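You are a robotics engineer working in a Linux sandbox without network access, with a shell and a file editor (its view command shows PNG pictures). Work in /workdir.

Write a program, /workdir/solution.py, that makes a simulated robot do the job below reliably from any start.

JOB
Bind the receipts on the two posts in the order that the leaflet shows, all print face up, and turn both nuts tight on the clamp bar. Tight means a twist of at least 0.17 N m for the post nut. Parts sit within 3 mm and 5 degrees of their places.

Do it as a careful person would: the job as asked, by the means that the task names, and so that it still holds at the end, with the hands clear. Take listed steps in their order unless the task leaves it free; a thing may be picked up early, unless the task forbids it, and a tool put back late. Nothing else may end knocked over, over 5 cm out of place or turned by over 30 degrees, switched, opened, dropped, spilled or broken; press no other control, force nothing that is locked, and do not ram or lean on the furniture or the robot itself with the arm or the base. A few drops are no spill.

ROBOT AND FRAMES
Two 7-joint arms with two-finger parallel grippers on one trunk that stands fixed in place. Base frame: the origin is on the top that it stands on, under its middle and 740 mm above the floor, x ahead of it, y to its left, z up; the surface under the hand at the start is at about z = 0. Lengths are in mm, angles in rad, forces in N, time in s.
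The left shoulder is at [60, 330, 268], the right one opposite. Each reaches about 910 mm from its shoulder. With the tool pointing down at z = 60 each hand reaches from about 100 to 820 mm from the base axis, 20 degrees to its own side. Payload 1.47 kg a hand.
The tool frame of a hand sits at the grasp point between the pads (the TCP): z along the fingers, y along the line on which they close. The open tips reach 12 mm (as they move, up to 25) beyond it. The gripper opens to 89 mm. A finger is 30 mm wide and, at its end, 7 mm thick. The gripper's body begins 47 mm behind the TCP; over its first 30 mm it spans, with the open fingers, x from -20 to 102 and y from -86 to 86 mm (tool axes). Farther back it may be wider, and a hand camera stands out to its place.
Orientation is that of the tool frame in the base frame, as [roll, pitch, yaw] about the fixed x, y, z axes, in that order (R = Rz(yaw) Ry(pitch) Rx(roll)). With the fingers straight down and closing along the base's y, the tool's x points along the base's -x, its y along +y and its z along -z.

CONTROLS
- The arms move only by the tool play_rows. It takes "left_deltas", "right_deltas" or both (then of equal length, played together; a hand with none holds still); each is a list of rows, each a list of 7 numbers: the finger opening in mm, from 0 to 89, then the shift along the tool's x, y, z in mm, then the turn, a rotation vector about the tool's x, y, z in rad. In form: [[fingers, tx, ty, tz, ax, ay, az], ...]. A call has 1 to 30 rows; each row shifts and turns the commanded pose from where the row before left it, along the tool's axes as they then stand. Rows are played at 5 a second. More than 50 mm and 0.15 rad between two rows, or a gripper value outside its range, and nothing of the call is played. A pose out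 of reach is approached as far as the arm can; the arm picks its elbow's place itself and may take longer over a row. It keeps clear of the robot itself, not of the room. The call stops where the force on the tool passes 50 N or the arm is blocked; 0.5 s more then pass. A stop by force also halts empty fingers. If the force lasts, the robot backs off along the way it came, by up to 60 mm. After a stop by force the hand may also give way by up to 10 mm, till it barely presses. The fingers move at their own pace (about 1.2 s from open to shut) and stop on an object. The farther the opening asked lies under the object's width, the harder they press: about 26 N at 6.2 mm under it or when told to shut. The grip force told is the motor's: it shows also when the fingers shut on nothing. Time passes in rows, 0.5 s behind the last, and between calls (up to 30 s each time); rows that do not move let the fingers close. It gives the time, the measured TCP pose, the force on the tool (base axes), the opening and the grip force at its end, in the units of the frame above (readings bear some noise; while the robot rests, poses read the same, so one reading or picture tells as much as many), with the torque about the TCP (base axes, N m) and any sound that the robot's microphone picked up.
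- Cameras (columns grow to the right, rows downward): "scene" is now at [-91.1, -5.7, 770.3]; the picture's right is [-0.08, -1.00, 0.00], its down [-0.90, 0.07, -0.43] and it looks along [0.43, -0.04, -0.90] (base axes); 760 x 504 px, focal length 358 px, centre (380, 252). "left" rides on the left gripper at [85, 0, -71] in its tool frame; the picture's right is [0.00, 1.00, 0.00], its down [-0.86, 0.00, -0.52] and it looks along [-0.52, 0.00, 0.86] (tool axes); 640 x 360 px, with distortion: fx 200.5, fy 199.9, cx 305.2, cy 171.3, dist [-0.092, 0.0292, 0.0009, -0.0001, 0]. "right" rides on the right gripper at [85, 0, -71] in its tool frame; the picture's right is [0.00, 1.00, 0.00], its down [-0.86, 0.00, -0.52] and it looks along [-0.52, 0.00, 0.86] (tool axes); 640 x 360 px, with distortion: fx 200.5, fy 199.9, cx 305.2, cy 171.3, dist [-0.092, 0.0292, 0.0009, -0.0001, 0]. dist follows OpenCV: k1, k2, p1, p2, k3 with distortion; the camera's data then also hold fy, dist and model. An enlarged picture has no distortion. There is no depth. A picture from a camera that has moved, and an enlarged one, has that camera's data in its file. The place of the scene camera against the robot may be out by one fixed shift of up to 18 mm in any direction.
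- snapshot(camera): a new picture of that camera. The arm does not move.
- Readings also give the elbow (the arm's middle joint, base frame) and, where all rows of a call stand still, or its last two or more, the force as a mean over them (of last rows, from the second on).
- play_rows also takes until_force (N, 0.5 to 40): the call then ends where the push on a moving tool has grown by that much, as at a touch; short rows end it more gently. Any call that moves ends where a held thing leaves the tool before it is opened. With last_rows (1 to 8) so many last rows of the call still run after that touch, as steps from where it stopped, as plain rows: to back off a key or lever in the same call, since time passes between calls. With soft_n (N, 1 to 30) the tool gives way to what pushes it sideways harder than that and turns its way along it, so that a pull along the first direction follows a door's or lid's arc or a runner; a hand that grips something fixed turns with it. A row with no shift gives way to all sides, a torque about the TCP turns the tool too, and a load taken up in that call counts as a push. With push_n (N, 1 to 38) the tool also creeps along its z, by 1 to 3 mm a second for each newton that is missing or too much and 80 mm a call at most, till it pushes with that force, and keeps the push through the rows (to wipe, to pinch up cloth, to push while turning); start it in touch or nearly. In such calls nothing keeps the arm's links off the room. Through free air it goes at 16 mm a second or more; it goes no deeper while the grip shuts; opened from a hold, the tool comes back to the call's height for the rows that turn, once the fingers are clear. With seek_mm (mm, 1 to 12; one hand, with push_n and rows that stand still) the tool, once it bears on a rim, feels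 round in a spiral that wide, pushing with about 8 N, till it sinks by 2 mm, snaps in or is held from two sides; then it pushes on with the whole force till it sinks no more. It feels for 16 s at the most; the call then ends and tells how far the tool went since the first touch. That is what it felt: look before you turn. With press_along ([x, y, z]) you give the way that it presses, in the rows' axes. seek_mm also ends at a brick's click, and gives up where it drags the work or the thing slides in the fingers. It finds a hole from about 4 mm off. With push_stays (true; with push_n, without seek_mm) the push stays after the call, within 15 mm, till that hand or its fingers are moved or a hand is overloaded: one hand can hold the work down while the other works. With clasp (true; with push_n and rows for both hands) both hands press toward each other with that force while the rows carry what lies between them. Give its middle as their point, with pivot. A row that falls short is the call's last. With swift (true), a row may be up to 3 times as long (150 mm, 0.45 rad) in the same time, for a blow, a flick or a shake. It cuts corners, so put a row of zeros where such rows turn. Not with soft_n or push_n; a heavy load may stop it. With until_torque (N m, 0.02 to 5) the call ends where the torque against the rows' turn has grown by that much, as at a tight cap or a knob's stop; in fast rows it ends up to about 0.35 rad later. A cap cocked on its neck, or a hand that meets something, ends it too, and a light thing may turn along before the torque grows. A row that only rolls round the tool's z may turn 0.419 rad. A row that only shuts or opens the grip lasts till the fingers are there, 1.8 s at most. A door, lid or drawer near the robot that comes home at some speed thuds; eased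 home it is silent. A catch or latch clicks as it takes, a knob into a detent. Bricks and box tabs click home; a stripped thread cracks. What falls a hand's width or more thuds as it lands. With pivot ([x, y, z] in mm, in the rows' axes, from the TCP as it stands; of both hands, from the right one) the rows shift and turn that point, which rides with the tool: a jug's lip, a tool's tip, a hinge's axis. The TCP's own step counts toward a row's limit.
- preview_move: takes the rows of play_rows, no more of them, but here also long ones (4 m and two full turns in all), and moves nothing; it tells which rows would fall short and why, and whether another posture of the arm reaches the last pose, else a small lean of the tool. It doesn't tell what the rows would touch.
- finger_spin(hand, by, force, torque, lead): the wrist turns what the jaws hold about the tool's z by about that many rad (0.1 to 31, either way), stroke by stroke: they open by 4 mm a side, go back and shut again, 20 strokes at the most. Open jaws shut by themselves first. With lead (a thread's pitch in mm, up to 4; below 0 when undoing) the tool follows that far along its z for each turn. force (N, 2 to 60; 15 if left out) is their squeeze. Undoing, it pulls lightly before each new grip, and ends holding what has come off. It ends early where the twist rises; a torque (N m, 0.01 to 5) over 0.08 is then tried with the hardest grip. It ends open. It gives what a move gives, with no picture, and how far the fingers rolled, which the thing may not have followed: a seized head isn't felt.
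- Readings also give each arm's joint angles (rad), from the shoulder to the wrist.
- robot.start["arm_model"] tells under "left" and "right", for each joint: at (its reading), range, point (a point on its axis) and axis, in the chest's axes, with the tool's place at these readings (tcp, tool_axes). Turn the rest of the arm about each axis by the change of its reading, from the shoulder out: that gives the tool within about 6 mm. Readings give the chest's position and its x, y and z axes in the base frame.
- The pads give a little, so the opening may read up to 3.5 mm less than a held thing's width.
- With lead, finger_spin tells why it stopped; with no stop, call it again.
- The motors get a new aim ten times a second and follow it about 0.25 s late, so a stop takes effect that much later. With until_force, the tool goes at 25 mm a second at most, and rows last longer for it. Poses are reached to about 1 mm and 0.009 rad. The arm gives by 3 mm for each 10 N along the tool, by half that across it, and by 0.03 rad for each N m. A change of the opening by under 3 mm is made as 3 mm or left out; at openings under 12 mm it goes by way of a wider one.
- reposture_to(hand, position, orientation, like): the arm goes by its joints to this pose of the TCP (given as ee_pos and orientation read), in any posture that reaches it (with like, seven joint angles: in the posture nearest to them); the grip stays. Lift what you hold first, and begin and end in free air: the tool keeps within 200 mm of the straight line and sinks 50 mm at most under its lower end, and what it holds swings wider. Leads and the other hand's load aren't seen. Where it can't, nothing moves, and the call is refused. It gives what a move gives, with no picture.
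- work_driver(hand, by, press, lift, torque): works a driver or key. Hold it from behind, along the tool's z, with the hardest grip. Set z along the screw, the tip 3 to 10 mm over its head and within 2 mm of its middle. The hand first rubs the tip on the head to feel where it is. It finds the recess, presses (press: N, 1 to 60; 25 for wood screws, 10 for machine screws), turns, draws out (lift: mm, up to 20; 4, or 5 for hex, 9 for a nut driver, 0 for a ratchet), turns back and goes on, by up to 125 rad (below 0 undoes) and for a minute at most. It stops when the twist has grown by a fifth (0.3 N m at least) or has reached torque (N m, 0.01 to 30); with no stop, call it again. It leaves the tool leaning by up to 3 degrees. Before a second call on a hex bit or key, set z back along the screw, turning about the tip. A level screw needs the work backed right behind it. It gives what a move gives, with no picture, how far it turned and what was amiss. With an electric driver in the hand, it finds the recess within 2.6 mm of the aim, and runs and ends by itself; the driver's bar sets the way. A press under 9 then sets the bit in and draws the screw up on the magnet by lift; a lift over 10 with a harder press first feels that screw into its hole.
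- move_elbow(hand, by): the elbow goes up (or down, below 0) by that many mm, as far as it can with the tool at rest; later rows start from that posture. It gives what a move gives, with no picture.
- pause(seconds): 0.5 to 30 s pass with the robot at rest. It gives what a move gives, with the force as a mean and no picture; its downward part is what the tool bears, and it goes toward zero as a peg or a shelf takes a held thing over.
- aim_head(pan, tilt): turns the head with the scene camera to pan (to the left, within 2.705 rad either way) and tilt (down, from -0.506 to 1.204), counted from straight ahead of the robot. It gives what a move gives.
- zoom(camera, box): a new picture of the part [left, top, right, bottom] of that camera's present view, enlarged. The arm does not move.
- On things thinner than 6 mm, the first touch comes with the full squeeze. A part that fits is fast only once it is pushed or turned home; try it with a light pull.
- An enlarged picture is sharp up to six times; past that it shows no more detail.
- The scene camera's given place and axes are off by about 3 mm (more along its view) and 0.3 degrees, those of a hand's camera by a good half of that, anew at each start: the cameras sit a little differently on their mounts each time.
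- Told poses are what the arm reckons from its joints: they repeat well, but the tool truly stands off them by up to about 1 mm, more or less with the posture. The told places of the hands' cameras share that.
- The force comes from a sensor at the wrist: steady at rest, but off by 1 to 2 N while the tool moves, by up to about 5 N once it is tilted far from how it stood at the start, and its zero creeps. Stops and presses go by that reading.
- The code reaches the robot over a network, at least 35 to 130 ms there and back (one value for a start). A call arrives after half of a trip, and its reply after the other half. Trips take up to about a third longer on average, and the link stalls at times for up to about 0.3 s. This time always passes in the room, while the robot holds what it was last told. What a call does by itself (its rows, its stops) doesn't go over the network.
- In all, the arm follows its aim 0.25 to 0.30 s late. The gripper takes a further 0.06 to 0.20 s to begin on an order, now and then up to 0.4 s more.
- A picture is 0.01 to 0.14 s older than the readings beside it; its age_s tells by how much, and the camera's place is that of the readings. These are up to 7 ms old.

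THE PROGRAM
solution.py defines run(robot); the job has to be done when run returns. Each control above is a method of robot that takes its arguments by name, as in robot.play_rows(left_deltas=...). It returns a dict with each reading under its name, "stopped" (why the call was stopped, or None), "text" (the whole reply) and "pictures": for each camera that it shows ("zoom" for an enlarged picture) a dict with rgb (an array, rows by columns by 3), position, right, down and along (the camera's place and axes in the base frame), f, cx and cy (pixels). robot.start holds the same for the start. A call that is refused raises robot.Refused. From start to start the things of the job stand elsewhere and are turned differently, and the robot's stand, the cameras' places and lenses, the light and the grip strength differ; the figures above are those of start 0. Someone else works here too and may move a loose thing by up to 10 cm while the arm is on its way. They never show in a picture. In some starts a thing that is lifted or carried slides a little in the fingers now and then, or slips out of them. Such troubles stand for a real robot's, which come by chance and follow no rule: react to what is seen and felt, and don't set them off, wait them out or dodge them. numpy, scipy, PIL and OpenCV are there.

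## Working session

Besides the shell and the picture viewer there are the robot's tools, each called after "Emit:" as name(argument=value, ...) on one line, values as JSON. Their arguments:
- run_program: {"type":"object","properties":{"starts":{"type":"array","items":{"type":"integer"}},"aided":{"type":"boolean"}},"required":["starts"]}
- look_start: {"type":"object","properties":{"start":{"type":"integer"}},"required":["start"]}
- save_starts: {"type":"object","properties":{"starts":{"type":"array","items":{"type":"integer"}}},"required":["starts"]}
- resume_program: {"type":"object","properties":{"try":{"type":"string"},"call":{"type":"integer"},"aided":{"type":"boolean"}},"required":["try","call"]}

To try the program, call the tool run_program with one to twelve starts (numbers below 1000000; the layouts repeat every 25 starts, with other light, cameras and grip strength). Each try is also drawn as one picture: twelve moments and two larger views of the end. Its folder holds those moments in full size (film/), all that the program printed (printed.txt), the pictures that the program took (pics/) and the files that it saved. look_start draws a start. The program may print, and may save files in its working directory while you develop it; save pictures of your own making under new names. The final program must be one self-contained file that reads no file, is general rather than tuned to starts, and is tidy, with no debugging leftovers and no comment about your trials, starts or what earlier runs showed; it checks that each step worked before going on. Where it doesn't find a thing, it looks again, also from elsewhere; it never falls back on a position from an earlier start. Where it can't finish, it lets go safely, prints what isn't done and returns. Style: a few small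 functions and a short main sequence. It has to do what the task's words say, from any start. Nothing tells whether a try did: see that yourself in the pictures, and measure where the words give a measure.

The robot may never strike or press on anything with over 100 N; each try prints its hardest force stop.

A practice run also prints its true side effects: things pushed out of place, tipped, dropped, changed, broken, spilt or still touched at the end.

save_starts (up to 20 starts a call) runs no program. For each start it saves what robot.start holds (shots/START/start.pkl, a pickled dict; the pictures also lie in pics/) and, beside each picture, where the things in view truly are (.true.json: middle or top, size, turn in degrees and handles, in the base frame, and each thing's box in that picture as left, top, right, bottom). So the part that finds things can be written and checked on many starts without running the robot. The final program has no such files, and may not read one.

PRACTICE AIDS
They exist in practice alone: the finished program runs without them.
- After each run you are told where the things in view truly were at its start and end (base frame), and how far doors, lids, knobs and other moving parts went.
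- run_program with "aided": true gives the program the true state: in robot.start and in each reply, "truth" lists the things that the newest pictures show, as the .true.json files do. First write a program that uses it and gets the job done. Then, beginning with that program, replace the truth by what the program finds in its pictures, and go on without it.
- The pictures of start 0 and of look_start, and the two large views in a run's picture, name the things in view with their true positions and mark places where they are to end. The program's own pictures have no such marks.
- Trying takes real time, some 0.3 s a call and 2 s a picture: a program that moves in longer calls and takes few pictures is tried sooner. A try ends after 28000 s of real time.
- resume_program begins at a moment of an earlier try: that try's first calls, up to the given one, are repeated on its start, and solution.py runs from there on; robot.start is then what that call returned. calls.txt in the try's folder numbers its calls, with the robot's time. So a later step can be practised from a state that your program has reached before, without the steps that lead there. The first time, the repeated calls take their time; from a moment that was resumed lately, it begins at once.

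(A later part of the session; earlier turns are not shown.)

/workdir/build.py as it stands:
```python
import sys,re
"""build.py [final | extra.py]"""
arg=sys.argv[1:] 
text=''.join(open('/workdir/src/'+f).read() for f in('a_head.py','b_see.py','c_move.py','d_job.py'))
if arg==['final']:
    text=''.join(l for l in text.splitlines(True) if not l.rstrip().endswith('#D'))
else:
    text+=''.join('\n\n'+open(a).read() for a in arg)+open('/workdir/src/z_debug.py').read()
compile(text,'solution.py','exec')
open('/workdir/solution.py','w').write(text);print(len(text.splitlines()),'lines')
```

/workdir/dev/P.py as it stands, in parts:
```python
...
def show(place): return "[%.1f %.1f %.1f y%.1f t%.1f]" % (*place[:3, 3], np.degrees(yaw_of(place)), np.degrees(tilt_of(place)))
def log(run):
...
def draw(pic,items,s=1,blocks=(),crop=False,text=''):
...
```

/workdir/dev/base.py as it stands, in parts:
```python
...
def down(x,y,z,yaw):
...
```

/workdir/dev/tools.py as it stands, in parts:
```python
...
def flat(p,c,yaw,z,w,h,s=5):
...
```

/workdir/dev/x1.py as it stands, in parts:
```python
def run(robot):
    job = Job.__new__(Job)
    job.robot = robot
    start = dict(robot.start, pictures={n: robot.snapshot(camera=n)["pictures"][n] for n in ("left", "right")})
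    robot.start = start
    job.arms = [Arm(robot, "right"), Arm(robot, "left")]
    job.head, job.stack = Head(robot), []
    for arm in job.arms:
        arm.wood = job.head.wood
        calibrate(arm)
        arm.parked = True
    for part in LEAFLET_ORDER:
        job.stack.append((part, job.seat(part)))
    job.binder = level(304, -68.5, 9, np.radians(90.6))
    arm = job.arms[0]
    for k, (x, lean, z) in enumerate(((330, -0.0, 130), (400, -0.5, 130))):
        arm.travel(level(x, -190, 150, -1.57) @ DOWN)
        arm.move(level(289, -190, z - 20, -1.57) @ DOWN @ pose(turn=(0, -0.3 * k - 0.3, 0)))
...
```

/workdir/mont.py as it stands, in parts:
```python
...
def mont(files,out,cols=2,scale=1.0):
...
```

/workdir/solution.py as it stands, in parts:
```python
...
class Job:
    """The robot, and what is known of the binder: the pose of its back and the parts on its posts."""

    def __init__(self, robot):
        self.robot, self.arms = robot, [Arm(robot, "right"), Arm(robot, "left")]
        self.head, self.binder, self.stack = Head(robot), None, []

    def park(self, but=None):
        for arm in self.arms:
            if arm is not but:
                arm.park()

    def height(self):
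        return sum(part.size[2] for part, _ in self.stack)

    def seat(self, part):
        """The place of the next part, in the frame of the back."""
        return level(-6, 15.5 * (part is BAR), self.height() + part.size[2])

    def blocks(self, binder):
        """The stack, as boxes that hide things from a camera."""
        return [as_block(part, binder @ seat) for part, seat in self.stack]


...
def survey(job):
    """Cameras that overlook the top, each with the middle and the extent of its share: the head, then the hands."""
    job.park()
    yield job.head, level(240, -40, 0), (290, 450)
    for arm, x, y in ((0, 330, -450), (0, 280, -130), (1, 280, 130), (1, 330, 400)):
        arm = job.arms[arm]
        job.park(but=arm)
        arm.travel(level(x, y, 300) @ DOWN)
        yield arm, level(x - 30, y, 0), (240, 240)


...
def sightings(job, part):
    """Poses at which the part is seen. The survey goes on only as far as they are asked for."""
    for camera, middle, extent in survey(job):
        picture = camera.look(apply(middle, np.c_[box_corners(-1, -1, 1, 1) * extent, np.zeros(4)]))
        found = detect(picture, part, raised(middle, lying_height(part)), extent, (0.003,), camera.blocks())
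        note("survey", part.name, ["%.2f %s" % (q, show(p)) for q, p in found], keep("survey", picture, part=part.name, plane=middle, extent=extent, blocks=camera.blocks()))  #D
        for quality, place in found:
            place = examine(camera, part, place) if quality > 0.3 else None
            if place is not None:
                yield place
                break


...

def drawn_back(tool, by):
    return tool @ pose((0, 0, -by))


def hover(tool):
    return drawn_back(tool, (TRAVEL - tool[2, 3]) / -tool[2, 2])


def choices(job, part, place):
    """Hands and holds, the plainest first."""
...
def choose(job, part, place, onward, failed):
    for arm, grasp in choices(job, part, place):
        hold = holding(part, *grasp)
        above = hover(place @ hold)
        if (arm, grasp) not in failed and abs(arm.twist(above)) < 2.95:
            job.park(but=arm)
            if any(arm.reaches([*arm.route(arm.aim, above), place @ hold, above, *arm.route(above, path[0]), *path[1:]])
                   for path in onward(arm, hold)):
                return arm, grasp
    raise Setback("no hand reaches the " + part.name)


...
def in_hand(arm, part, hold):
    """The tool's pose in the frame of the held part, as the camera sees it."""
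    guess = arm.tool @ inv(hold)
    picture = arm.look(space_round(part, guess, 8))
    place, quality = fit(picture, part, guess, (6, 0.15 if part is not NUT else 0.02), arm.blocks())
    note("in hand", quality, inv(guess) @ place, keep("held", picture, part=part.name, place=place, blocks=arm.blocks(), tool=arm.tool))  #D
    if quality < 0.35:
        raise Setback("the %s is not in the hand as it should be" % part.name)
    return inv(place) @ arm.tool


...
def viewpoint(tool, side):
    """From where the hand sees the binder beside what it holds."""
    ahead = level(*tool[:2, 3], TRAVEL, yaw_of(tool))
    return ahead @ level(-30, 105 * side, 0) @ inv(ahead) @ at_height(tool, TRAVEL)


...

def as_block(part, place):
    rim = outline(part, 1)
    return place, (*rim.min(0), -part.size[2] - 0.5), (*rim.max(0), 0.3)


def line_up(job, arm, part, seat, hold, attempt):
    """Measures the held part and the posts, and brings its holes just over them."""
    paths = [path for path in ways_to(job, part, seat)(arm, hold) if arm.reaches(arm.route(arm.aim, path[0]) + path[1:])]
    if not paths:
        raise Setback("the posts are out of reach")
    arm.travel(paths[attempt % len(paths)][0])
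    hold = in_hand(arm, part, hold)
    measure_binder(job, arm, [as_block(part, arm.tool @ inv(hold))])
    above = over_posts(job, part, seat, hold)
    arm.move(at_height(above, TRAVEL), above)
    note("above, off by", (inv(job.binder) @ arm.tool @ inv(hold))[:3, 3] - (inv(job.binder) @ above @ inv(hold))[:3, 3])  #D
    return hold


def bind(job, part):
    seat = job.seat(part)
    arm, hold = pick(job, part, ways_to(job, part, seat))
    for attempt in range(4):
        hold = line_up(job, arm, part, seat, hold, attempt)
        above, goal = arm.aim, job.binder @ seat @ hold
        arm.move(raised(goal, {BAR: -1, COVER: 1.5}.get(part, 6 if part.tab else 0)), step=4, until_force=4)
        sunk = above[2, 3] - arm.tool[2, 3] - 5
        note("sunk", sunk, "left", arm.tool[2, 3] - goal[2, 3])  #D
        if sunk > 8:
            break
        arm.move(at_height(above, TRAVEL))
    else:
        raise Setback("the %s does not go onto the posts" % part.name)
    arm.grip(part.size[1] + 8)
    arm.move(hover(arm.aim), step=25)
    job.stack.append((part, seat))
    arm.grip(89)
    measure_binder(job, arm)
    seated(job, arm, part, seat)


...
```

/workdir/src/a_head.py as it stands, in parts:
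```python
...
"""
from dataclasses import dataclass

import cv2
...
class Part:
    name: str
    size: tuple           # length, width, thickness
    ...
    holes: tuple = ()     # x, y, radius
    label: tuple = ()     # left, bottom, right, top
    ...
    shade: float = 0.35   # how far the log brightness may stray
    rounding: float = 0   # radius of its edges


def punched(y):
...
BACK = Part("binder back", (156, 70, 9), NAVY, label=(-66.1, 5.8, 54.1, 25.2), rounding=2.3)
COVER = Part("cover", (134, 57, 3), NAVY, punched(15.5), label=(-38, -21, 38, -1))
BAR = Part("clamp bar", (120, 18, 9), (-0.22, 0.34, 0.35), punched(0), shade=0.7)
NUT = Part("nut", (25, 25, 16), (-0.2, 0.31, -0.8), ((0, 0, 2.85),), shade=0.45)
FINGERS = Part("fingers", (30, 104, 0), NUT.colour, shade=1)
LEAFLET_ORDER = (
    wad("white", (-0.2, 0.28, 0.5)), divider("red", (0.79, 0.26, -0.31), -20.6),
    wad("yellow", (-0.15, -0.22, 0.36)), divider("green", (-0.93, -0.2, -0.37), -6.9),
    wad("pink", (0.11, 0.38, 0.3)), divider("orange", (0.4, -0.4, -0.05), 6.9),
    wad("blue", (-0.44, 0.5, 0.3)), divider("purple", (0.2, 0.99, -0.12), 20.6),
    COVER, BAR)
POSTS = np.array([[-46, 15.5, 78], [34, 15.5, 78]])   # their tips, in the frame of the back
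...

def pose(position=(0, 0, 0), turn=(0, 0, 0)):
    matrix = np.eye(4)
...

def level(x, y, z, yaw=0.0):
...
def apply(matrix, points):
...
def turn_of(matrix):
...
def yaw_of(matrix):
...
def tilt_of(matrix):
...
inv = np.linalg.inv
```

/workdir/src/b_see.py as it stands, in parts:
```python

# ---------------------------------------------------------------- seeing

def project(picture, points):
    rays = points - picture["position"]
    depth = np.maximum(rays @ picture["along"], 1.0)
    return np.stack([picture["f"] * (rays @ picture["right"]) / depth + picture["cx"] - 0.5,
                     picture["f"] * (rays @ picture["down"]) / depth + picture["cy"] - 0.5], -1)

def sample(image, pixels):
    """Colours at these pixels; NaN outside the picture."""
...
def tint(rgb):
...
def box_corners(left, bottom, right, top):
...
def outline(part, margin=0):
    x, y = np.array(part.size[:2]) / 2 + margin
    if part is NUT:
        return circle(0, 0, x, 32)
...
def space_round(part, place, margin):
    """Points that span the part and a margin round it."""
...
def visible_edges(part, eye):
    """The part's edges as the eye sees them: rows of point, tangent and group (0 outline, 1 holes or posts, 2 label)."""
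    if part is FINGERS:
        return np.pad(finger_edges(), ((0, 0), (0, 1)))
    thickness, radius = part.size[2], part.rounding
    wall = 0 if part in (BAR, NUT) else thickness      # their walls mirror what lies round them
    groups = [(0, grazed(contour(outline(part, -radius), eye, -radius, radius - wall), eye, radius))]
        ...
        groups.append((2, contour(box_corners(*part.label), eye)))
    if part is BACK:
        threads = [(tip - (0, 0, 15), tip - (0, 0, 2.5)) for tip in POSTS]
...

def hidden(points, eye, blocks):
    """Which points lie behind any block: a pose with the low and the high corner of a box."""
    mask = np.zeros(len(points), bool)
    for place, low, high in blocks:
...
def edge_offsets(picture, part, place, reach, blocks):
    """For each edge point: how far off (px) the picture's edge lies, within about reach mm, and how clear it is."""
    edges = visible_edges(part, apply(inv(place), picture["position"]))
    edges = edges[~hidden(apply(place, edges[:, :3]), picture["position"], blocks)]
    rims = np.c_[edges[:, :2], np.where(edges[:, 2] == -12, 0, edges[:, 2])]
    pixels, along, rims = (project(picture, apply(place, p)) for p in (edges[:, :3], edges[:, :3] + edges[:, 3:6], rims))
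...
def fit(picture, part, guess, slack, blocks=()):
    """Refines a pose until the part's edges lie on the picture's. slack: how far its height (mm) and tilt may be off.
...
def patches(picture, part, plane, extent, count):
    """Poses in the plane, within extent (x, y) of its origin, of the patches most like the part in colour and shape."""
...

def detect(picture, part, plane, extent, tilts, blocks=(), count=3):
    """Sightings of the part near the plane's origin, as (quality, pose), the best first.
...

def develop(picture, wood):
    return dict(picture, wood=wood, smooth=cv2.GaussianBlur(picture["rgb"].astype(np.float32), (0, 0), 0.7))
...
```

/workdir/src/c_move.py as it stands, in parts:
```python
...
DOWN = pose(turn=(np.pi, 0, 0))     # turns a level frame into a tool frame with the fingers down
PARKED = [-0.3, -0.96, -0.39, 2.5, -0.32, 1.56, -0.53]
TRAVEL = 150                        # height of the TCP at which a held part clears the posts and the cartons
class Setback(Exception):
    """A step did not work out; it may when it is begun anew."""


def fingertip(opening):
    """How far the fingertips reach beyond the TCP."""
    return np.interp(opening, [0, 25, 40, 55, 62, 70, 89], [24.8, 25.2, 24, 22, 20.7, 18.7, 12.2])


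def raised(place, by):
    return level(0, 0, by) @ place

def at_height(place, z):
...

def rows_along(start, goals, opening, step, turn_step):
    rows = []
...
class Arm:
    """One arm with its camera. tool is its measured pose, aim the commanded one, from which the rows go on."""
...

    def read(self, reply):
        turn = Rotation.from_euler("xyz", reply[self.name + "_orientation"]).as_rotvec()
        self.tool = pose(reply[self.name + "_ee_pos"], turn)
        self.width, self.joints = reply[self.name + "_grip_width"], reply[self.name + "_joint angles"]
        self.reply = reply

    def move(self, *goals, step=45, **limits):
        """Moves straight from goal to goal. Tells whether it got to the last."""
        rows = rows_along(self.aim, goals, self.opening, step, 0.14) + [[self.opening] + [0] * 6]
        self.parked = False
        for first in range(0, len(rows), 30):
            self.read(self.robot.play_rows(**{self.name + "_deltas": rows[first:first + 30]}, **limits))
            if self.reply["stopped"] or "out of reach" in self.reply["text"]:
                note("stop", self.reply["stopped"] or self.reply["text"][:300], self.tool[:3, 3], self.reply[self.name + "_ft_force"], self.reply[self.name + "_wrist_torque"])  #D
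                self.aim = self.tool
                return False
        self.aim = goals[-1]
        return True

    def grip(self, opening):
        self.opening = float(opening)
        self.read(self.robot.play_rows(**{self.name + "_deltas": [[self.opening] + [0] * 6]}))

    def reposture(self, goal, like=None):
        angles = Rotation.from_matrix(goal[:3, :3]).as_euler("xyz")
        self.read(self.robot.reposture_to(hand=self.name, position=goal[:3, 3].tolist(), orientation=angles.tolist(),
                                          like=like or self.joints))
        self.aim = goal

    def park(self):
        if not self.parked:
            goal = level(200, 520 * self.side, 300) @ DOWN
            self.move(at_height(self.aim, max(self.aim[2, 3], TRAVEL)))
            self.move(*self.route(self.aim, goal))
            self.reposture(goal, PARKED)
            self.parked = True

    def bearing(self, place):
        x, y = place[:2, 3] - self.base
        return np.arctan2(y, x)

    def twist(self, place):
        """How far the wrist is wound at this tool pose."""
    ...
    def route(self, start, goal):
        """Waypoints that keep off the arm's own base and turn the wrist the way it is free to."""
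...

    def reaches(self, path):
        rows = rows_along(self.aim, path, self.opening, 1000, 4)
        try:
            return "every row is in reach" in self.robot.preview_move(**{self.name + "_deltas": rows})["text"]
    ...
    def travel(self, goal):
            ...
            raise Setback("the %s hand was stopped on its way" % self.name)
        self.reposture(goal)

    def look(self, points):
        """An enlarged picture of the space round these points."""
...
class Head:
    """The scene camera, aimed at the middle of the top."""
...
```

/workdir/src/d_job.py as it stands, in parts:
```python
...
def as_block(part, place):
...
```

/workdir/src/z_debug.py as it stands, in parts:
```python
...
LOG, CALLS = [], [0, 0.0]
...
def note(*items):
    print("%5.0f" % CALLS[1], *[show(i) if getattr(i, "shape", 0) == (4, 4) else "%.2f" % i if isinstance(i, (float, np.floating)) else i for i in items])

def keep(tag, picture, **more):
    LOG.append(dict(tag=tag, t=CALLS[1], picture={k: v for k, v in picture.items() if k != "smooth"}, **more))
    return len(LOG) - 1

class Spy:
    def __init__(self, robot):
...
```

```bash
cd /workdir; head -12 runs/023_start0/printed.txt | cut -c1-200
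```

```text
  615 [288.5 -34.0 106.3 y92.9 t0.9] w 34.00 F [-0.4, -0.2, 0.1] T [0.02, -0.05, 0.01] |  | []
  620 [288.0 -34.2 105.8 y149.7 t0.7] w 23.20 F [-0.7, -0.3, 0.1] T [0.0, -0.01, 0.11] |  | []
  625 [288.6 -33.6 105.4 y93.1 t0.8] w 33.50 F [-0.6, -0.2, 0.4] T [0.03, -0.07, 0.02] |  | []
  628 [288.7 -33.7 105.0 y81.7 t0.8] w 24.80 F [-0.9, 2.7, 0.9] T [0.03, -0.02, 0.13] |  | []
  630 [288.5 -34.0 105.0 y70.3 t0.8] w 24.80 F [-1.2, 0.9, 0.9] T [0.01, -0.06, 0.1] |  | []
  630       binder 0.82 [303.8 -68.6 8.9 y89.0 t0.0] 0
  631 [288.4 -34.1 105.0 y58.7 t0.7] w 24.40 F [-0.3, -0.8, 0.2] T [0.0, -0.05, 0.01] |  | []
  633 [288.3 -34.1 105.0 y47.5 t0.7] w 23.20 F [-0.2, -0.8, 0.0] T [0.03, -0.02, 0.09] |  | []
  634 [288.2 -34.0 104.9 y35.9 t0.5] w 23.20 F [-0.5, -0.7, 0.1] T [0.05, -0.02, 0.13] |  | []
  634       binder 0.98 [303.7 -68.4 9.8 y88.9 t0.0] 1
  636 [287.8 -33.7 105.0 y24.5 t0.6] w 23.20 F [-0.7, -1.0, 0.2] T [0.06, 0.01, 0.08] |  | []
  637 [287.9 -33.6 105.0 y13.1 t0.6] w 23.20 F [0.0, -0.1, 0.2] T [0.03, 0.03, 0.13] |  | []
```

```bash
cd /workdir; cat > /tmp/t.py <<'E'
import sys;sys.path.insert(0,'/workdir/dev')
from P import *
ims=[]
for e in log('023*'):
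    pic=e['picture'];R=[]
    for yaw in range(40,95,3):
        B=level(288,-34,9,np.radians(yaw))@level(-34,-15.5,0)
        T,q=fit(pic,COVER,B@level(-6,0,57),(1,.003),e['blocks'][:6]+[as_block(BAR,B@level(-6,15.5,66))]);R.append((q,T))
    q,T=max(R,key=lambda r:r[0]);print(e['t'],'%.2f'%q,show(T));ims.append(draw(pic,[(COVER,T,q)],.6,e['blocks'][:6],text='%.0f'%e['t']))
mont(ims,'view/a.png',4)
E
python /tmp/t.py
```

```text
629.6 1.00 [303.5 -74.3 66.5 y88.8 t0.0]
634.0 0.98 [303.6 -74.4 66.8 y88.9 t0.0]
638.3 0.99 [303.0 -74.3 66.8 y88.8 t0.1]
643.5 1.00 [294.0 -76.9 66.6 y76.1 t0.0]
647.8 0.98 [271.2 -74.6 66.8 y45.3 t0.0]
652.6 0.90 [272.0 -75.3 66.4 y45.2 t0.0]
655.5 0.90 [272.1 -75.3 66.3 y45.3 t0.0]
658.4 1.00 [272.5 -74.9 66.2 y45.4 t0.0]
```

View /workdir/view/a.png

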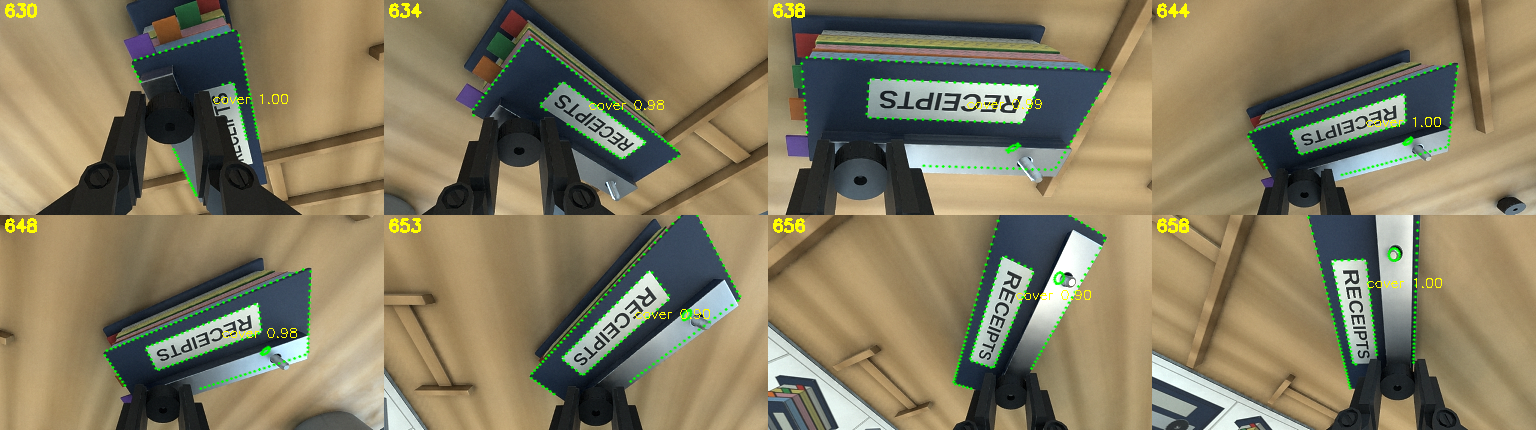

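```bash
cd /workdir; cp -r src src_v1; python - <<'E'
p='src/a_head.py';s=open(p).read()
s=s.replace("from dataclasses import dataclass\n","import itertools\nfrom dataclasses import dataclass, field, replace\n")
s=s.replace("""    rounding: float = 0   # radius of its edges
""","""    rounding: float = 0   # radius of its edges
    load: tuple = field(default=(), compare=False)    # blocks that stand on it and hide its edges
""")
s=s.replace("""NUT = Part(""","""BAR_ON_EDGE = replace(BAR, size=(120, 9, 18), holes=())
NUT = Part(""")
open(p,'w').write(s)

p='src/b_see.py';s=open(p).read()
s=s.replace("part is NUT","part == NUT").replace("part is FINGERS","part == FINGERS").replace("part is BACK","part == BACK")
s=s.replace("wall = 0 if part in (BAR, NUT) else","wall = 0 if part in (BAR, BAR_ON_EDGE, NUT) else")
s=s.replace("""    edges = visible_edges(part, apply(inv(place), picture["position"]))
    edges = edges[~hidden(apply(place, edges[:, :3]), picture["position"], blocks)]
""","""    edges = visible_edges(part, apply(inv(place), picture["position"]))
    edges = edges[~hidden(apply(place, edges[:, :3]), picture["position"], [*blocks, *moved(place, part.load)])]
""")
s=s.replace('''def hidden(points, eye, blocks):
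    """Which points lie behind any block: a pose with the low and the high corner of a box."""
''','''def as_block(part, place):
    """A block is a pose with the low and the high corner of a box."""
    rim = outline(part, 1)
    return place, (*rim.min(0), -part.size[2] - 0.5), (*rim.max(0), 0.3)


def moved(by, blocks):
    return tuple((by @ place, low, high) for place, low, high in blocks)


def hidden(points, eye, blocks):
    """Which points lie behind any of the blocks."""
''')
a=s.index("def detect(");b=s.index("def develop(")
s=s[:a]+'''def detect(picture, part, plane, extent, blocks):
    """The part's pose near the plane's origin, or None. A freer fit has to be clearly better to be believed."""
    slacks = ((0.3, 0.003), (10, 0.003)) if part == NUT else ((10, 0.003), (10, 0.15))
    turns = (0,) if part in (NUT, BAR, BAR_ON_EDGE) else (0, np.pi)
    best, least = None, GOOD
    for patch in patches(picture, part, plane, extent, 2):
        for turn, (rank, slack) in itertools.product(turns, enumerate(slacks)):
            place, quality = fit(picture, part, patch @ level(0, 0, 0, turn), slack, blocks)
            TRIED.append((quality, place))  #D
            if quality - 0.08 * rank > least:
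                best, least = place, quality - 0.08 * rank
    return best


'''+s[b:]
s=s.replace("""# ---------------------------------------------------------------- seeing

""","""# ---------------------------------------------------------------- seeing

GOOD = 0.5      # share of a part's edges that has to be found
TRIED = []  #D


""")
open(p,'w').write(s)

p='src/c_move.py';s=open(p).read()
s=s.replace('''    """A step did not work out; it may when it is begun anew."""
''','''    """A step did not work out; it may when it is begun anew."""


class NotFound(Setback):
    pass


class OutOfReach(Setback):
    pass
''')
s=s.replace('''def rows_along(start, goals, opening, step, turn_step):''','''def drawn_back(tool, by):
    return tool @ pose((0, 0, -by))


def hover(tool):
    return drawn_back(tool, (TRAVEL - tool[2, 3]) / -tool[2, 2])


def rows_along(start, goals, opening, step, turn_step):''')
a=s.index("    def read(self, reply):");b=s.index("    def bearing(")
s=s[:a]+'''    def read(self, reply):
        turn = Rotation.from_euler("xyz", reply[self.name + "_orientation"]).as_rotvec()
        self.tool = pose(reply[self.name + "_ee_pos"], turn)
        self.width, self.joints = reply[self.name + "_grip_width"], reply[self.name + "_joint angles"]
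        self.torque = reply[self.name + "_wrist_torque"][2]

    def play(self, rows, **limits):
        """Tells whether the rows were played to their end."""
        reply = self.robot.play_rows(**{self.name + "_deltas": rows}, **limits)
        self.read(reply)
        done = not reply["stopped"] and "out of reach" not in reply["text"]
        tell(self, reply, done)  #D
        if not done or "push_n" in limits:
            self.aim = self.tool
        return done

    def rest(self, count=1):
        return [[self.opening] + [0] * 6] * count

    def move(self, *goals, step=45, **limits):
        """Moves straight from goal to goal. Tells whether it got to the last."""
        rows = rows_along(self.aim, goals, self.opening, step, 0.14) + self.rest()
        self.aim, self.parked = goals[-1], False
        return all(self.play(rows[first:first + 30], **limits) for first in range(0, len(rows), 30))

    def roll(self, by, **limits):
        count = int(abs(by) / 0.4) + 1
        self.aim = self.aim @ pose(turn=(0, 0, by))
        return self.play([[self.opening, 0, 0, 0, 0, 0, by / count]] * count + self.rest(2), **limits)

    def grip(self, opening):
        self.opening = float(min(opening, 89))
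        self.play(self.rest())

    def holds(self, part):
        return abs(self.width - part.size[1]) < 2.5

    def lift(self):
        if self.aim[2, 3] < TRAVEL - 1:
            self.move(at_height(self.aim, TRAVEL), step=25)

    def park(self):
        """Swings the arm out of the way of the other one and of the head's view."""
        if not self.parked:
            goal = level(200, 520 * self.side, 300) @ DOWN
            self.lift()
            self.move(*self.route(self.aim, goal))
            self.read(self.robot.reposture_to(hand=self.name, position=goal[:3, 3].tolist(),
                                              orientation=[np.pi, 0, 0], like=PARKED))
            self.aim, self.parked = goal, True

'''+s[b:]
s=s.replace('''    def reaches(self, path):
        rows = rows_along(self.aim, path, self.opening, 1000, 4)''','''    def reaches(self, path):
        """Whether the hand can travel to the path's first pose and go on along it."""
        rows = rows_along(self.aim, self.route(self.aim, path[0]) + path[1:], self.opening, 1000, 4)''')
s=s.replace('''        self.reposture(goal)

    def look''','''        off = inv(goal) @ self.tool
        if np.linalg.norm(off[:3, 3]) > 1.5 or np.linalg.norm(turn_of(off)) > 0.012:
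            note("resync", off)  #D
            self.aim = self.tool

    def look''')
open(p,'w').write(s)

p='src/z_debug.py';s=open(p).read()
s=s.replace('''class Spy:''','''def tell(arm, reply, done):
    lines = [l for l in reply["text"].splitlines() if not l.startswith(("left_", "right_", "time", "chest", "head", "left joints", "right joints", "stopped", "picture"))]
    if not done or lines:
        note("  !", arm.name, arm.tool, "w", arm.width, "F", reply[arm.name + "_ft_force"], (reply["stopped"] or "")[:90], str(lines)[:220])


def tried():
    best = sorted(TRIED, key=lambda t: -t[0])[:2]
    del TRIED[:]
    return ["%.2f %s" % (q, show(p)) for q, p in best]


class Spy:''')
s=s.replace('print("%5.0f" % CALLS[1],','print("%4.0f #%d" % (CALLS[1], CALLS[0]),')
s=s.replace('''    LOG.append(dict(tag=tag, t=CALLS[1],''','''    if "part" in more:
        more["part"] = dict(more["part"].__dict__)
    LOG.append(dict(tag=tag, t=CALLS[1],''')
open(p,'w').write(s)
E
cat > src/d_job.py <<'E'


# ---------------------------------------------------------------- finding

POST_BLOCKS = tuple((np.eye(4), (x - 4, y - 4, 0), (x + 4, y + 4, z)) for x, y, z in POSTS)


class Job:
    """The robot, and what is known of the binder: the pose of its back and the parts on its posts."""

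    def __init__(self, robot):
        self.arms, self.head = [Arm(robot, "right"), Arm(robot, "left")], Head(robot)
        self.binder, self.stack = None, []
        self.held = None        # hand, part and the tool pose at which it was taken
        self.failed = []        # holds that did not work for the present part
        self.unsure = False     # whether the present part may be on the posts already

    def park(self, but=None):
        for arm in self.arms:
            if arm is not but:
                arm.park()

    def seat(self, part, post=0):
        """The place of the next part, in the frame of the back."""
        top = sum(below.size[2] for below, _ in self.stack if below != NUT) + part.size[2]
        return level(*POSTS[post, :2], top) if part == NUT else level(-6, 15.5 * (part == BAR), top)

    def blocks(self):
        """The stack, in the frame of the back."""
        return tuple(as_block(part, seat) for part, seat in self.stack)

    def top_sheet(self):
        """The uppermost sheet of the binder, with what stands on it, and its seat."""
        part, seat = ([(BACK, np.eye(4))] + [item for item in self.stack if item[0] not in (BAR, NUT)])[-1]
        above = tuple(as_block(*item) for item in self.stack if item[0] in (BAR, NUT))
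        return part if part == BACK else replace(part, load=moved(inv(seat), POST_BLOCKS + above)), seat


def calibrate(arm):
    """Finds where the camera sits on the hand, by where it sees the fingers."""
    picture = arm.look(space_round(FINGERS, arm.tool, 12))
    place, quality = fit(picture, FINGERS, arm.tool, (10, 0.002))
    note("calibrate", arm.name, quality, apply(inv(place), picture["position"]), keep("fingers", picture, part=FINGERS, place=place))  #D
    if quality > GOOD:
        arm.eye = apply(inv(place), picture["position"])


def overview(camera, middle, extent):
    return camera.look(apply(middle, np.c_[box_corners(-1, -1, 1, 1) * extent, np.zeros(4)]))


def survey(job):
    """Cameras that overlook the top, each with the middle and the extent of its share: the head, then the hands."""
    job.park()
    yield job.head, level(240, -80, 0), (290, 500)
    for arm, y in zip(np.repeat(job.arms, 2), (-450, -130, 130, 400)):
        job.park(but=arm)
        arm.opening = 89
        arm.travel(level(400, y, 300) @ DOWN)
        yield arm, level(240, y, 0), (290, 220)


def examine(camera, part, place, blocks=(), extent=35):
    """The part's pose from an enlarged picture, or None if it is not near this place."""
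    picture = camera.look(space_round(part, place, extent - 5))
    found = detect(picture, part, place, (extent, extent), [*blocks, *camera.blocks()])
    note("examine", part.name, tried(), keep("examine", picture, part=part, place=place, blocks=[*blocks, *camera.blocks()], extent=extent))  #D
    return found


def sightings(job, part, height):
    """Poses at which the part is seen. The survey goes on only as far as they are asked for."""
    for camera, middle, extent in survey(job):
        picture, seen = overview(camera, middle, extent), []
        note("survey", part.name, keep("survey", picture, part=part, place=raised(middle, height), extent=extent, blocks=camera.blocks()))  #D
        for patch in patches(picture, part, raised(middle, height), extent, 4):
            seen += [place for place in [examine(camera, part, patch)] if place is not None]
            if seen and part != NUT:
                break
        yield from (level(*place[:2, 3], height, yaw_of(place)) for place in seen)


def find_binder(job):
    top, seat = job.top_sheet()
    for place in sightings(job, top, BACK.size[2] + seat[2, 3]):
        job.binder = place @ inv(seat)
        return
    raise NotFound("the binder is not to be seen")


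def free_spots(job, part):
    """Level poses for the part on bare wood where the hands work at ease, the roomiest first."""
    camera, middle, extent = next(survey(job))
    picture, cell = overview(camera, middle, extent), 3
    grid = np.stack(np.meshgrid(np.arange(0, 540, cell), np.arange(-560, 420, cell), 0), -1)[:, :, 0]
    tints = np.nan_to_num(tint(sample(picture["smooth"], project(picture, grid))) - picture["wood"], nan=9)
    rough = cv2.morphologyEx(tints[..., 2], cv2.MORPH_GRADIENT, np.ones((3, 3))) > 0.13
    bare = (np.abs(cv2.blur(tints, (3, 3))) < (0.1, 0.14, 0.6)).all(-1) & ~rough
    room = cell * cv2.distanceTransform(np.pad(bare, 1).astype(np.uint8), cv2.DIST_L2, 5)[1:-1, 1:-1]
    easy = (grid[..., 0] > 130) & (grid[..., 0] < 420)
    for arm in job.arms:
        easy &= np.linalg.norm(grid[..., :2] - arm.base, axis=2) > 230
    angles, pixels = np.arange(8) * np.pi / 8, grid[..., :2] - grid[0, 0, :2]
    ends = (part.size[0] - part.size[1]) / 2 * np.c_[np.cos(angles), np.sin(angles)]
    rooms = [np.min([sample(room, (pixels + way * end) / cell) for way in (-1, 0, 1)], 0) for end in ends]
    score = np.minimum(np.nan_to_num(np.max(rooms, 0)), 80) - np.linalg.norm(grid - (280, 0, 0), axis=2) / 40
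    score, spots = score * easy, []
    while len(spots) < 5 and score.max() > part.size[1] / 2 + 5:
        at = np.unravel_index(score.argmax(), score.shape)
        spots.append(level(*grid[at][:2], part.size[2], angles[np.argmax([each[at] for each in rooms])]))
        note("spot", spots[-1], score[at])  #D
        score[np.linalg.norm(grid - grid[at], axis=2) < 70] = 0
    keep("spots", picture, part=part, spots=spots, bare=bare)  #D
    return spots


# ---------------------------------------------------------------- picking up and putting down

def holding(part, place, turn, offset, lean):
    """A tool pose in the frame of the part, with the fingers along its long sides and clear of the top."""
    depth = {BAR: 7, BAR_ON_EDGE: 7, NUT: 11, COVER: 3}.get(part, 6 if part.tab else 10)
    depth = min(depth, max(place[2, 3] - 1, part.size[2])) - 15 * np.sin(lean)
    tips = level(0, 0, -depth, turn) @ level(offset, 0, 0) @ DOWN @ pose(turn=(0, lean, 0))
    return drawn_back(tips, fingertip(part.size[1]))


def symmetric(part, place):
    """The poses in which the part looks as it does at this one."""
    count = {NUT: 8, BAR: 2, BAR_ON_EDGE: 2}.get(part, 1)
    return [place @ level(0, 0, 0, 2 * np.pi * i / count) for i in range(count)]


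def awkwardness(job, arm, part, tool):
    """Grows with the reach, the wrist's winding, and the hand's nearness to the stack and to the leaflet."""
    wide = part.size[1] / 2 + 47
    hull = apply(tool, [(x, y, z) for x, y, z in itertools.product((-18, 18), (-wide, -wide / 2, wide / 2, wide), [-12])]
                 + list(itertools.product((-21, 30, 60, 102), (-25, 0, 25), [-50])))
    near = np.abs(apply(inv(job.binder), hull) - (0, 0, 40)) < (88, 45, 48)
    on_binder = np.linalg.norm(tool[:2, 3] - job.binder[:2, 3]) < 60 and tool[2, 3] > 50
    return (np.linalg.norm(tool[:2, 3] - arm.base) / 400 + abs(arm.twist(tool)) / 8
            + max(0, hull[:, 0].max() - 490) / 30 + 20 * (near.all(1).any() and not on_binder))


def choose(job, part, place, onward):
    """The plainest hand and hold that reach the part and one of the paths onward."""
    turns = np.arange(8) * np.pi / 4 if part == NUT else (0, np.pi)
    offsets = (0,) if part == NUT else (0, -25, 25) if part.tab else (0, -20, 20, -45)
    options = [(arm, grasp, holding(part, place, *grasp)) for arm in job.arms
               for grasp in itertools.product(turns, offsets, (0, 0.25, 0.45, 0.65))]
    options.sort(key=lambda o: awkwardness(job, o[0], part, place @ o[2]) + abs(o[1][1]) / 25 + 8 * o[1][2]
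                 + 50 * job.failed.count(o[:2]))
    for arm, grasp, hold in options:
        above, paths = hover(place @ hold), onward(arm, hold)
        if paths and abs(arm.twist(above)) < 2.95 and 130 < np.linalg.norm(above[:2, 3] - arm.base) < 800:
            job.park(but=arm)
            there = [above, place @ hold, above]
            if arm.reaches(there) and any(arm.reaches(there + arm.route(above, p[0]) + p[1:]) for p in paths):
                note("choose", arm.name, np.array(grasp))  #D
                return arm, grasp
    raise OutOfReach("no hand reaches the " + part.name)


def take(arm, part, tool):
    """Goes down round the part and grips it. Tells whether it is between the fingers."""
    arm.opening = part.size[1] + 10
    if arm.move(hover(tool), drawn_back(tool, min(85, TRAVEL - tool[2, 3]))):
        arm.move(tool, until_force=4)
    if np.linalg.norm(arm.tool[:3, 3] - tool[:3, 3]) < 2.5:
        arm.grip(part.size[1] - 7)
    note("take", part.name, tool, "short", np.linalg.norm(arm.tool[:3, 3] - tool[:3, 3]), "width", arm.width)  #D
    if not arm.holds(part):
        release(arm, part)
    return arm.holds(part)


def release(arm, part):
    arm.grip(part.size[1] + 9)
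    arm.move(hover(arm.aim), step=25)


def grasp_at(job, part, place, onward):
    """Looks at the part from close by and grips it. Returns hand and hold, or None if it is not there."""
    for _ in range(5):
        arm, grasp = choose(job, part, place, onward)
        job.failed.append((arm, grasp))
        arm.opening = 89
        arm.travel(hover(place @ holding(part, place, *grasp)))
        expected, place = place, examine(arm, part, place)
        if place is None:
            job.failed.pop()
            return None
        place = min(symmetric(part, place), key=lambda same: np.linalg.norm(turn_of(inv(expected) @ same)))
        hold = holding(part, place, *grasp)
        if np.linalg.norm(turn_of(inv(expected) @ place)) > 0.2:
            job.failed.pop()
        elif take(arm, part, place @ hold):
            job.failed.pop()
            job.held = arm, part, place @ hold
            return arm, hold
    raise Setback("the %s could not be gripped" % part.name)


def pick(job, part, onward):
    """Finds the part and lifts it. Returns the hand and the tool's pose in the frame of the part."""
    height, trouble = part.size[2] + 12 * (part.tab is not None or part == COVER), None
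    for place in sightings(job, part, height):
        try:
            found = grasp_at(job, part, place, onward)
        except OutOfReach as error:
            found, trouble = None, error
        if found:
            arm = found[0]
            arm.move(drawn_back(arm.aim, 25), step=12)
            arm.move(hover(arm.aim), step=30)
            if not arm.holds(part):
                raise Setback("the %s slipped out" % part.name)
            return found
        if trouble and part != NUT:
            break
    raise trouble or NotFound("the %s is not to be seen" % part.name)


def put_down(job, tool):
    """Lowers what is held until it rests, about at this tool pose, and lets go."""
    arm, part, _ = job.held
    arm.move(drawn_back(tool, 35))
    arm.move(tool, until_force=4)
    release(arm, part)
    job.held = None


def set_aside(job, part):
    """Lays the part on a free spot. A bar on its edge is set down so slanted that it falls flat."""
    spots = [spot @ level(0, 0, 0, turn) for spot in free_spots(job, part)
             for turn in np.arange(4 if part == NUT else 2) * np.pi / (2 if part == NUT else 1)]
    if part == BAR_ON_EDGE:
        spots = [spot @ level(0, 0, -15) @ pose(turn=(0.65, 0, 0)) @ level(0, 0, 18) for spot in spots]

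    def paths(arm, hold):
        return [[hover(spot @ hold), spot @ hold] for spot in spots if abs(arm.twist(spot @ hold)) < 2.8]

    arm, hold = pick(job, part, paths)
    above, tool = reachable(arm, paths(arm, hold))[0]
    arm.travel(above)
    put_down(job, tool)


def reachable(arm, paths):
    paths = [path for path in paths if arm.reaches(path)]
    if not paths:
        raise Setback("the %s hand cannot get there with what it holds" % arm.name)
    return paths


def recover(job):
    """Puts back what is held and clears the hands away."""
    if job.held and job.held[0].holds(job.held[1]):
        arm, _, tool = job.held
        arm.lift()
        arm.move(*arm.route(arm.aim, hover(tool)))
        put_down(job, tool)
    job.held = None
    for arm in job.arms:
        if not arm.parked:
            arm.grip(arm.width + 10)
            arm.park()


# ---------------------------------------------------------------- binding

def viewpoint(tool, side):
    """From where the hand sees the binder beside what it holds."""
    ahead = level(*tool[:2, 3], TRAVEL, yaw_of(tool))
    return ahead @ level(-30, 105 * side, 0) @ inv(ahead) @ at_height(tool, TRAVEL)


def ways_to(job, part, seat):
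    """Gives, for a hand and a hold, the paths from a viewpoint to the seat."""
    def paths(arm, hold):
        goals = [job.binder @ same @ hold for same in symmetric(part, seat)]
        goals = [goal for goal in goals if abs(arm.twist(goal)) < 2.95 and (part != NUT or tilt_of(goal) < 0.2)]
        goals = sorted(goals, key=lambda goal: abs(arm.twist(goal)))[:3]
        return [[view, at_height(goal, TRAVEL), goal] for goal in goals
                for view in sorted((viewpoint(goal, 1), viewpoint(goal, -1)), key=lambda view: abs(view[0, 3] - 300))
                if view[0, 3] < 480]
    return paths


def in_hand(arm, part, hold):
    """The tool's pose in the frame of the held part, as the camera sees it."""
    guess = arm.tool @ inv(hold)
    picture = arm.look(space_round(part, guess, 12))
    place, quality = fit(picture, part, guess, (3, 0.03) if part == NUT else (6, 0.15), arm.blocks())
    note("in hand", quality, inv(guess) @ place, keep("held", picture, part=part, place=place, guess=guess, blocks=arm.blocks(), tool=arm.tool))  #D
    if quality < 0.35 or not arm.holds(part):
        raise Setback("the %s is not in the hand as it should be" % part.name)
    return inv(place) @ arm.tool


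def spot_binder(job, arm, blocks=(), extent=35):
    """Brings the binder's pose up to date by its uppermost sheet. Tells whether that was seen."""
    top, seat = job.top_sheet()
    place = examine(arm, top, job.binder @ seat, blocks, extent)
    if place is not None:
        job.binder = level(*place[:2, 3], BACK.size[2], yaw_of(place)) @ level(-seat[0, 3], 0, 0)
    return place is not None


def measure_posts(job, arm, blocks):
    """Refines the binder's pose by the back and its posts. Tells whether they were seen."""
    picture = arm.look(np.vstack([space_round(BACK, job.binder, 15), apply(job.binder, POSTS + (0, 0, 8))]))
    back, blocks, place = replace(BACK, load=job.blocks()), [*blocks, *arm.blocks()], job.binder
    for _ in range(2):
        place, quality = fit(picture, back, level(*place[:2, 3], BACK.size[2], yaw_of(place)), (1.5, 0.002), blocks)
    note("posts", quality, place, keep("binder", picture, part=back, place=place, guess=job.binder, blocks=blocks, tool=arm.tool))  #D
    if quality > GOOD:
        job.binder = place
    return quality > GOOD


def line_up(job, arm, part, seat, hold, attempt):
    """Measures the held part and the posts, and brings its holes just over them. Returns the tool's goal, or None."""
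    paths = reachable(arm, ways_to(job, part, seat)(arm, hold))
    view, _, goal = paths[attempt % len(paths)]
    seat, expected = inv(job.binder) @ goal @ inv(hold), job.binder
    arm.travel(view)
    hold = in_hand(arm, part, hold)
    blocks = [as_block(part, arm.tool @ inv(hold))]
    if not spot_binder(job, arm, blocks) and not measure_posts(job, arm, blocks):
        arm.travel(raised(view, 110) @ pose((60, 0, 0)))
        spot_binder(job, arm, [as_block(part, arm.tool @ inv(hold))], 130)
        return None
    if np.linalg.norm(job.binder[:3, 3] - expected[:3, 3]) > 45 or not measure_posts(job, arm, blocks):
        return None
    clear = POSTS[0, 2] + part.size[2] + 5 - seat[2, 3]
    above = raised(job.binder @ seat @ hold, clear)
    arm.move(at_height(above, max(TRAVEL, above[2, 3])), raised(above, 4))
    goal = job.binder @ seat @ in_hand(arm, part, hold)
    arm.move(raised(goal, clear))
    note("above, off by", arm.tool[:3, 3] - raised(goal, clear)[:3, 3])  #D
    return goal


def lower(arm, part, goal):
    """Slides the part down the posts, feeling for the way where it catches. Tells whether it may be let go."""
    spare = {BAR: -0.7, COVER: 1.5, NUT: 6}.get(part, 6 if part.tab else 0)

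    def far_enough():
        note("lower: left", arm.tool[2, 3] - goal[2, 3])  #D
        return arm.tool[2, 3] - goal[2, 3] < spare + 1.9

    arm.move(raised(goal, spare), step=4, until_force=4)
    if not far_enough() and arm.holds(part):
        arm.play(arm.rest(3), push_n=6, seek_mm=2, press_along=(-arm.aim[2, :3]).tolist())
    return far_enough()


def thread(job, part, seat):
    """Fetches the part and puts it on the posts. Returns the hand, which still holds it."""
    try:
        arm, hold = pick(job, part, ways_to(job, part, seat))
    except (OutOfReach, NotFound) as trouble:
        if isinstance(trouble, NotFound) and part != BAR:
            raise
        set_aside(job, BAR_ON_EDGE if isinstance(trouble, NotFound) else part)
        arm, hold = pick(job, part, ways_to(job, part, seat))
    for attempt in range(6):
        goal = line_up(job, arm, part, seat, hold, attempt)
        if goal is not None:
            job.unsure, hold = True, in_hand(arm, part, hold)
            if lower(arm, part, goal) or (arm.tool @ inv(hold))[2, 3] < 60:
                return arm
            arm.lift()
    raise Setback("the %s does not go onto the posts" % part.name)


def on_posts(job, arm, part, seat):
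    """The part's pose if it is on the posts, at whatever height."""
    model = replace(part, load=() if part == NUT else moved(inv(seat), POST_BLOCKS))
    place = examine(arm, model, job.binder @ seat)
    if place is None:
        return None
    place = min(symmetric(part, place), key=lambda same: np.linalg.norm(turn_of(inv(job.binder @ seat) @ same)))
    off = inv(job.binder @ seat) @ place
    note("on posts", part.name, off)  #D
    return place if np.abs(off[:2, 3]).max() < 6 and off[2, 3] > -4 else None


def visit(job, seat):
    """Brings an empty hand over the binder, and returns it."""
    place = job.binder @ seat
    options = [(arm, hover(place @ holding(BAR, place, turn, 0, lean)))
               for lean in (0, 0.45) for arm in job.arms for turn in (0, np.pi)]
    for arm, view in sorted(options, key=lambda o: 8 * tilt_of(o[1]) + awkwardness(job, o[0], BAR, o[1]) + o[0].parked):
        job.park(but=arm)
        if abs(arm.twist(view)) < 2.95 and arm.reaches([view]):
            arm.opening = 89
            arm.travel(view)
            return arm
    raise Setback("no hand reaches the binder")


def regrip(job, part, place):
    """Takes hold of a part that is on the posts. Returns the hand and the hold."""
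    found = grasp_at(job, part, place, lambda arm, hold: [[hover(place @ hold)]] * (part != NUT or tilt_of(hold) < 0.1))
    job.held = None
    if not found:
        raise Setback("the binder has moved")
    return found


def bind(job, part, seat):
    """Puts the part on the posts and checks that it lies in its seat."""
    place = on_posts(job, visit(job, seat), part, seat) if job.unsure else None
    if place is None or part == NUT or place[2, 3] > (job.binder @ seat)[2, 3] + 2.2:
        if place is None:
            arm = thread(job, part, seat)
        else:
            arm, hold = regrip(job, part, place)
            lower(arm, part, at_height(place, (job.binder @ seat)[2, 3]) @ hold)
        job.held = None
        if part == NUT:
            turn_tight(arm, (job.binder @ seat)[2, 3], running=True)
        release(arm, part)
        arm.grip(89)
        place = on_posts(job, arm, part, seat)
        if place is None or place[2, 3] > (job.binder @ seat)[2, 3] + 2.2:
            raise Setback("the %s does not lie in its seat" % part.name)
    job.stack.append((part, seat))


# ---------------------------------------------------------------- tightening

TIGHT = 0.22        # N m, with some margin
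FACET = np.pi / 4   # the fingers grip a nut best on its flats, which lie this far apart
WRIST = 2.7         # how far the last joint is turned either way


def wind_back(arm, centre):
    """Opens, goes back to the centre, winds the wrist back and grips the nut again. Returns the torque's zero."""
    arm.grip(34)
    arm.aim = arm.tool
    arm.move(level(*centre, yaw_of(arm.tool)) @ DOWN)
    arm.roll(-FACET * int((WRIST - arm.joints[6]) / FACET))
    zero = arm.torque
    arm.grip(15)
    if not arm.holds(NUT):
        raise Setback("the nut is not between the fingers")
    return zero


def turn_tight(arm, top, running):
    """Turns the gripped nut, whose top is to end at this height, until its twist is tight. Returns how far it turned.

    The push keeps the binder from turning along. A running nut is spun in long strokes, a snug one in short steps.
    """
    centre = (*arm.tool[:2, 3], top - 9.5 + fingertip(NUT.size[1]))
    easy_steps, turned, zero = 5 * running, 0, 0
    arm.grip(15)
    for _ in range(80):
        if arm.joints[6] < 0.4 - WRIST or arm.tool[2, 3] < centre[2] - 3:
            zero = wind_back(arm, centre)
        before = arm.joints[6]
        if easy_steps >= 5:
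            easy_steps *= arm.roll(before + WRIST, push_n=5, until_torque=0.1)
        else:
            arm.roll(0.2, push_n=8, push_stays=True)
            easy_steps = (easy_steps + 1) * (arm.torque - zero < 0.06)
        turned += before - arm.joints[6]
        note("  turn", arm.tool, "w", arm.width, "twist", arm.torque - zero, "q7", arm.joints[6], "turned", turned, easy_steps)  #D
        if arm.torque - zero > TIGHT and arm.holds(NUT) and arm.tool[2, 3] > centre[2] - 5:
            return turned
    raise Setback("the nut does not get tight")


def tighten_again(job, seat):
    """Tightens a nut that is down. Returns how far it still turned."""
    arm = visit(job, seat)
    if not spot_binder(job, arm):
        raise Setback("the binder has moved")
    arm, _ = regrip(job, NUT, job.binder @ seat)
    turned = turn_tight(arm, (job.binder @ seat)[2, 3], running=False)
    release(arm, NUT)
    return turned


def even_out(job):
    """Each nut eases the other as it squeezes the stack, so they are tightened in turn until one stays put."""
    for _, seat in job.stack[-2:] * 3:
        if insist(job, tighten_again, seat) < 1.2:
            return
    raise Setback("the nuts keep turning")


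# ---------------------------------------------------------------- the job

def insist(job, step, *arguments):
    """Does a step, and after a setback clears up, looks for the binder and begins it anew."""
    job.failed, job.unsure = [], False
    for tries_left in range(5, -1, -1):
        try:
            if tries_left < 5 and not job.unsure and step is not find_binder:
                find_binder(job)
            return step(job, *arguments)
        except Setback as setback:
            print("Setback:", setback)
            if not tries_left:
                raise
            recover(job)


def run(robot):
    job = Job(robot)
    try:
        for arm in job.arms:
            calibrate(arm)
        insist(job, find_binder)
        insist(job, set_aside, COVER)
        for part in LEAFLET_ORDER:
            insist(job, bind, part, job.seat(part))
        for post in range(2):
            insist(job, bind, NUT, job.seat(NUT, post))
        even_out(job)
        print("Done: the receipts are bound and both nuts are tight.")
    except (Setback, robot.Refused) as trouble:
        missing = [part.name for part in (*LEAFLET_ORDER, NUT, NUT)[len(job.stack):]]
        print("Not done: %s. Still to do: %s." % (trouble, ", ".join(missing + ["the last tightening"])))
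    recover(job)
E
python build.py
```

```text
1095 lines
```

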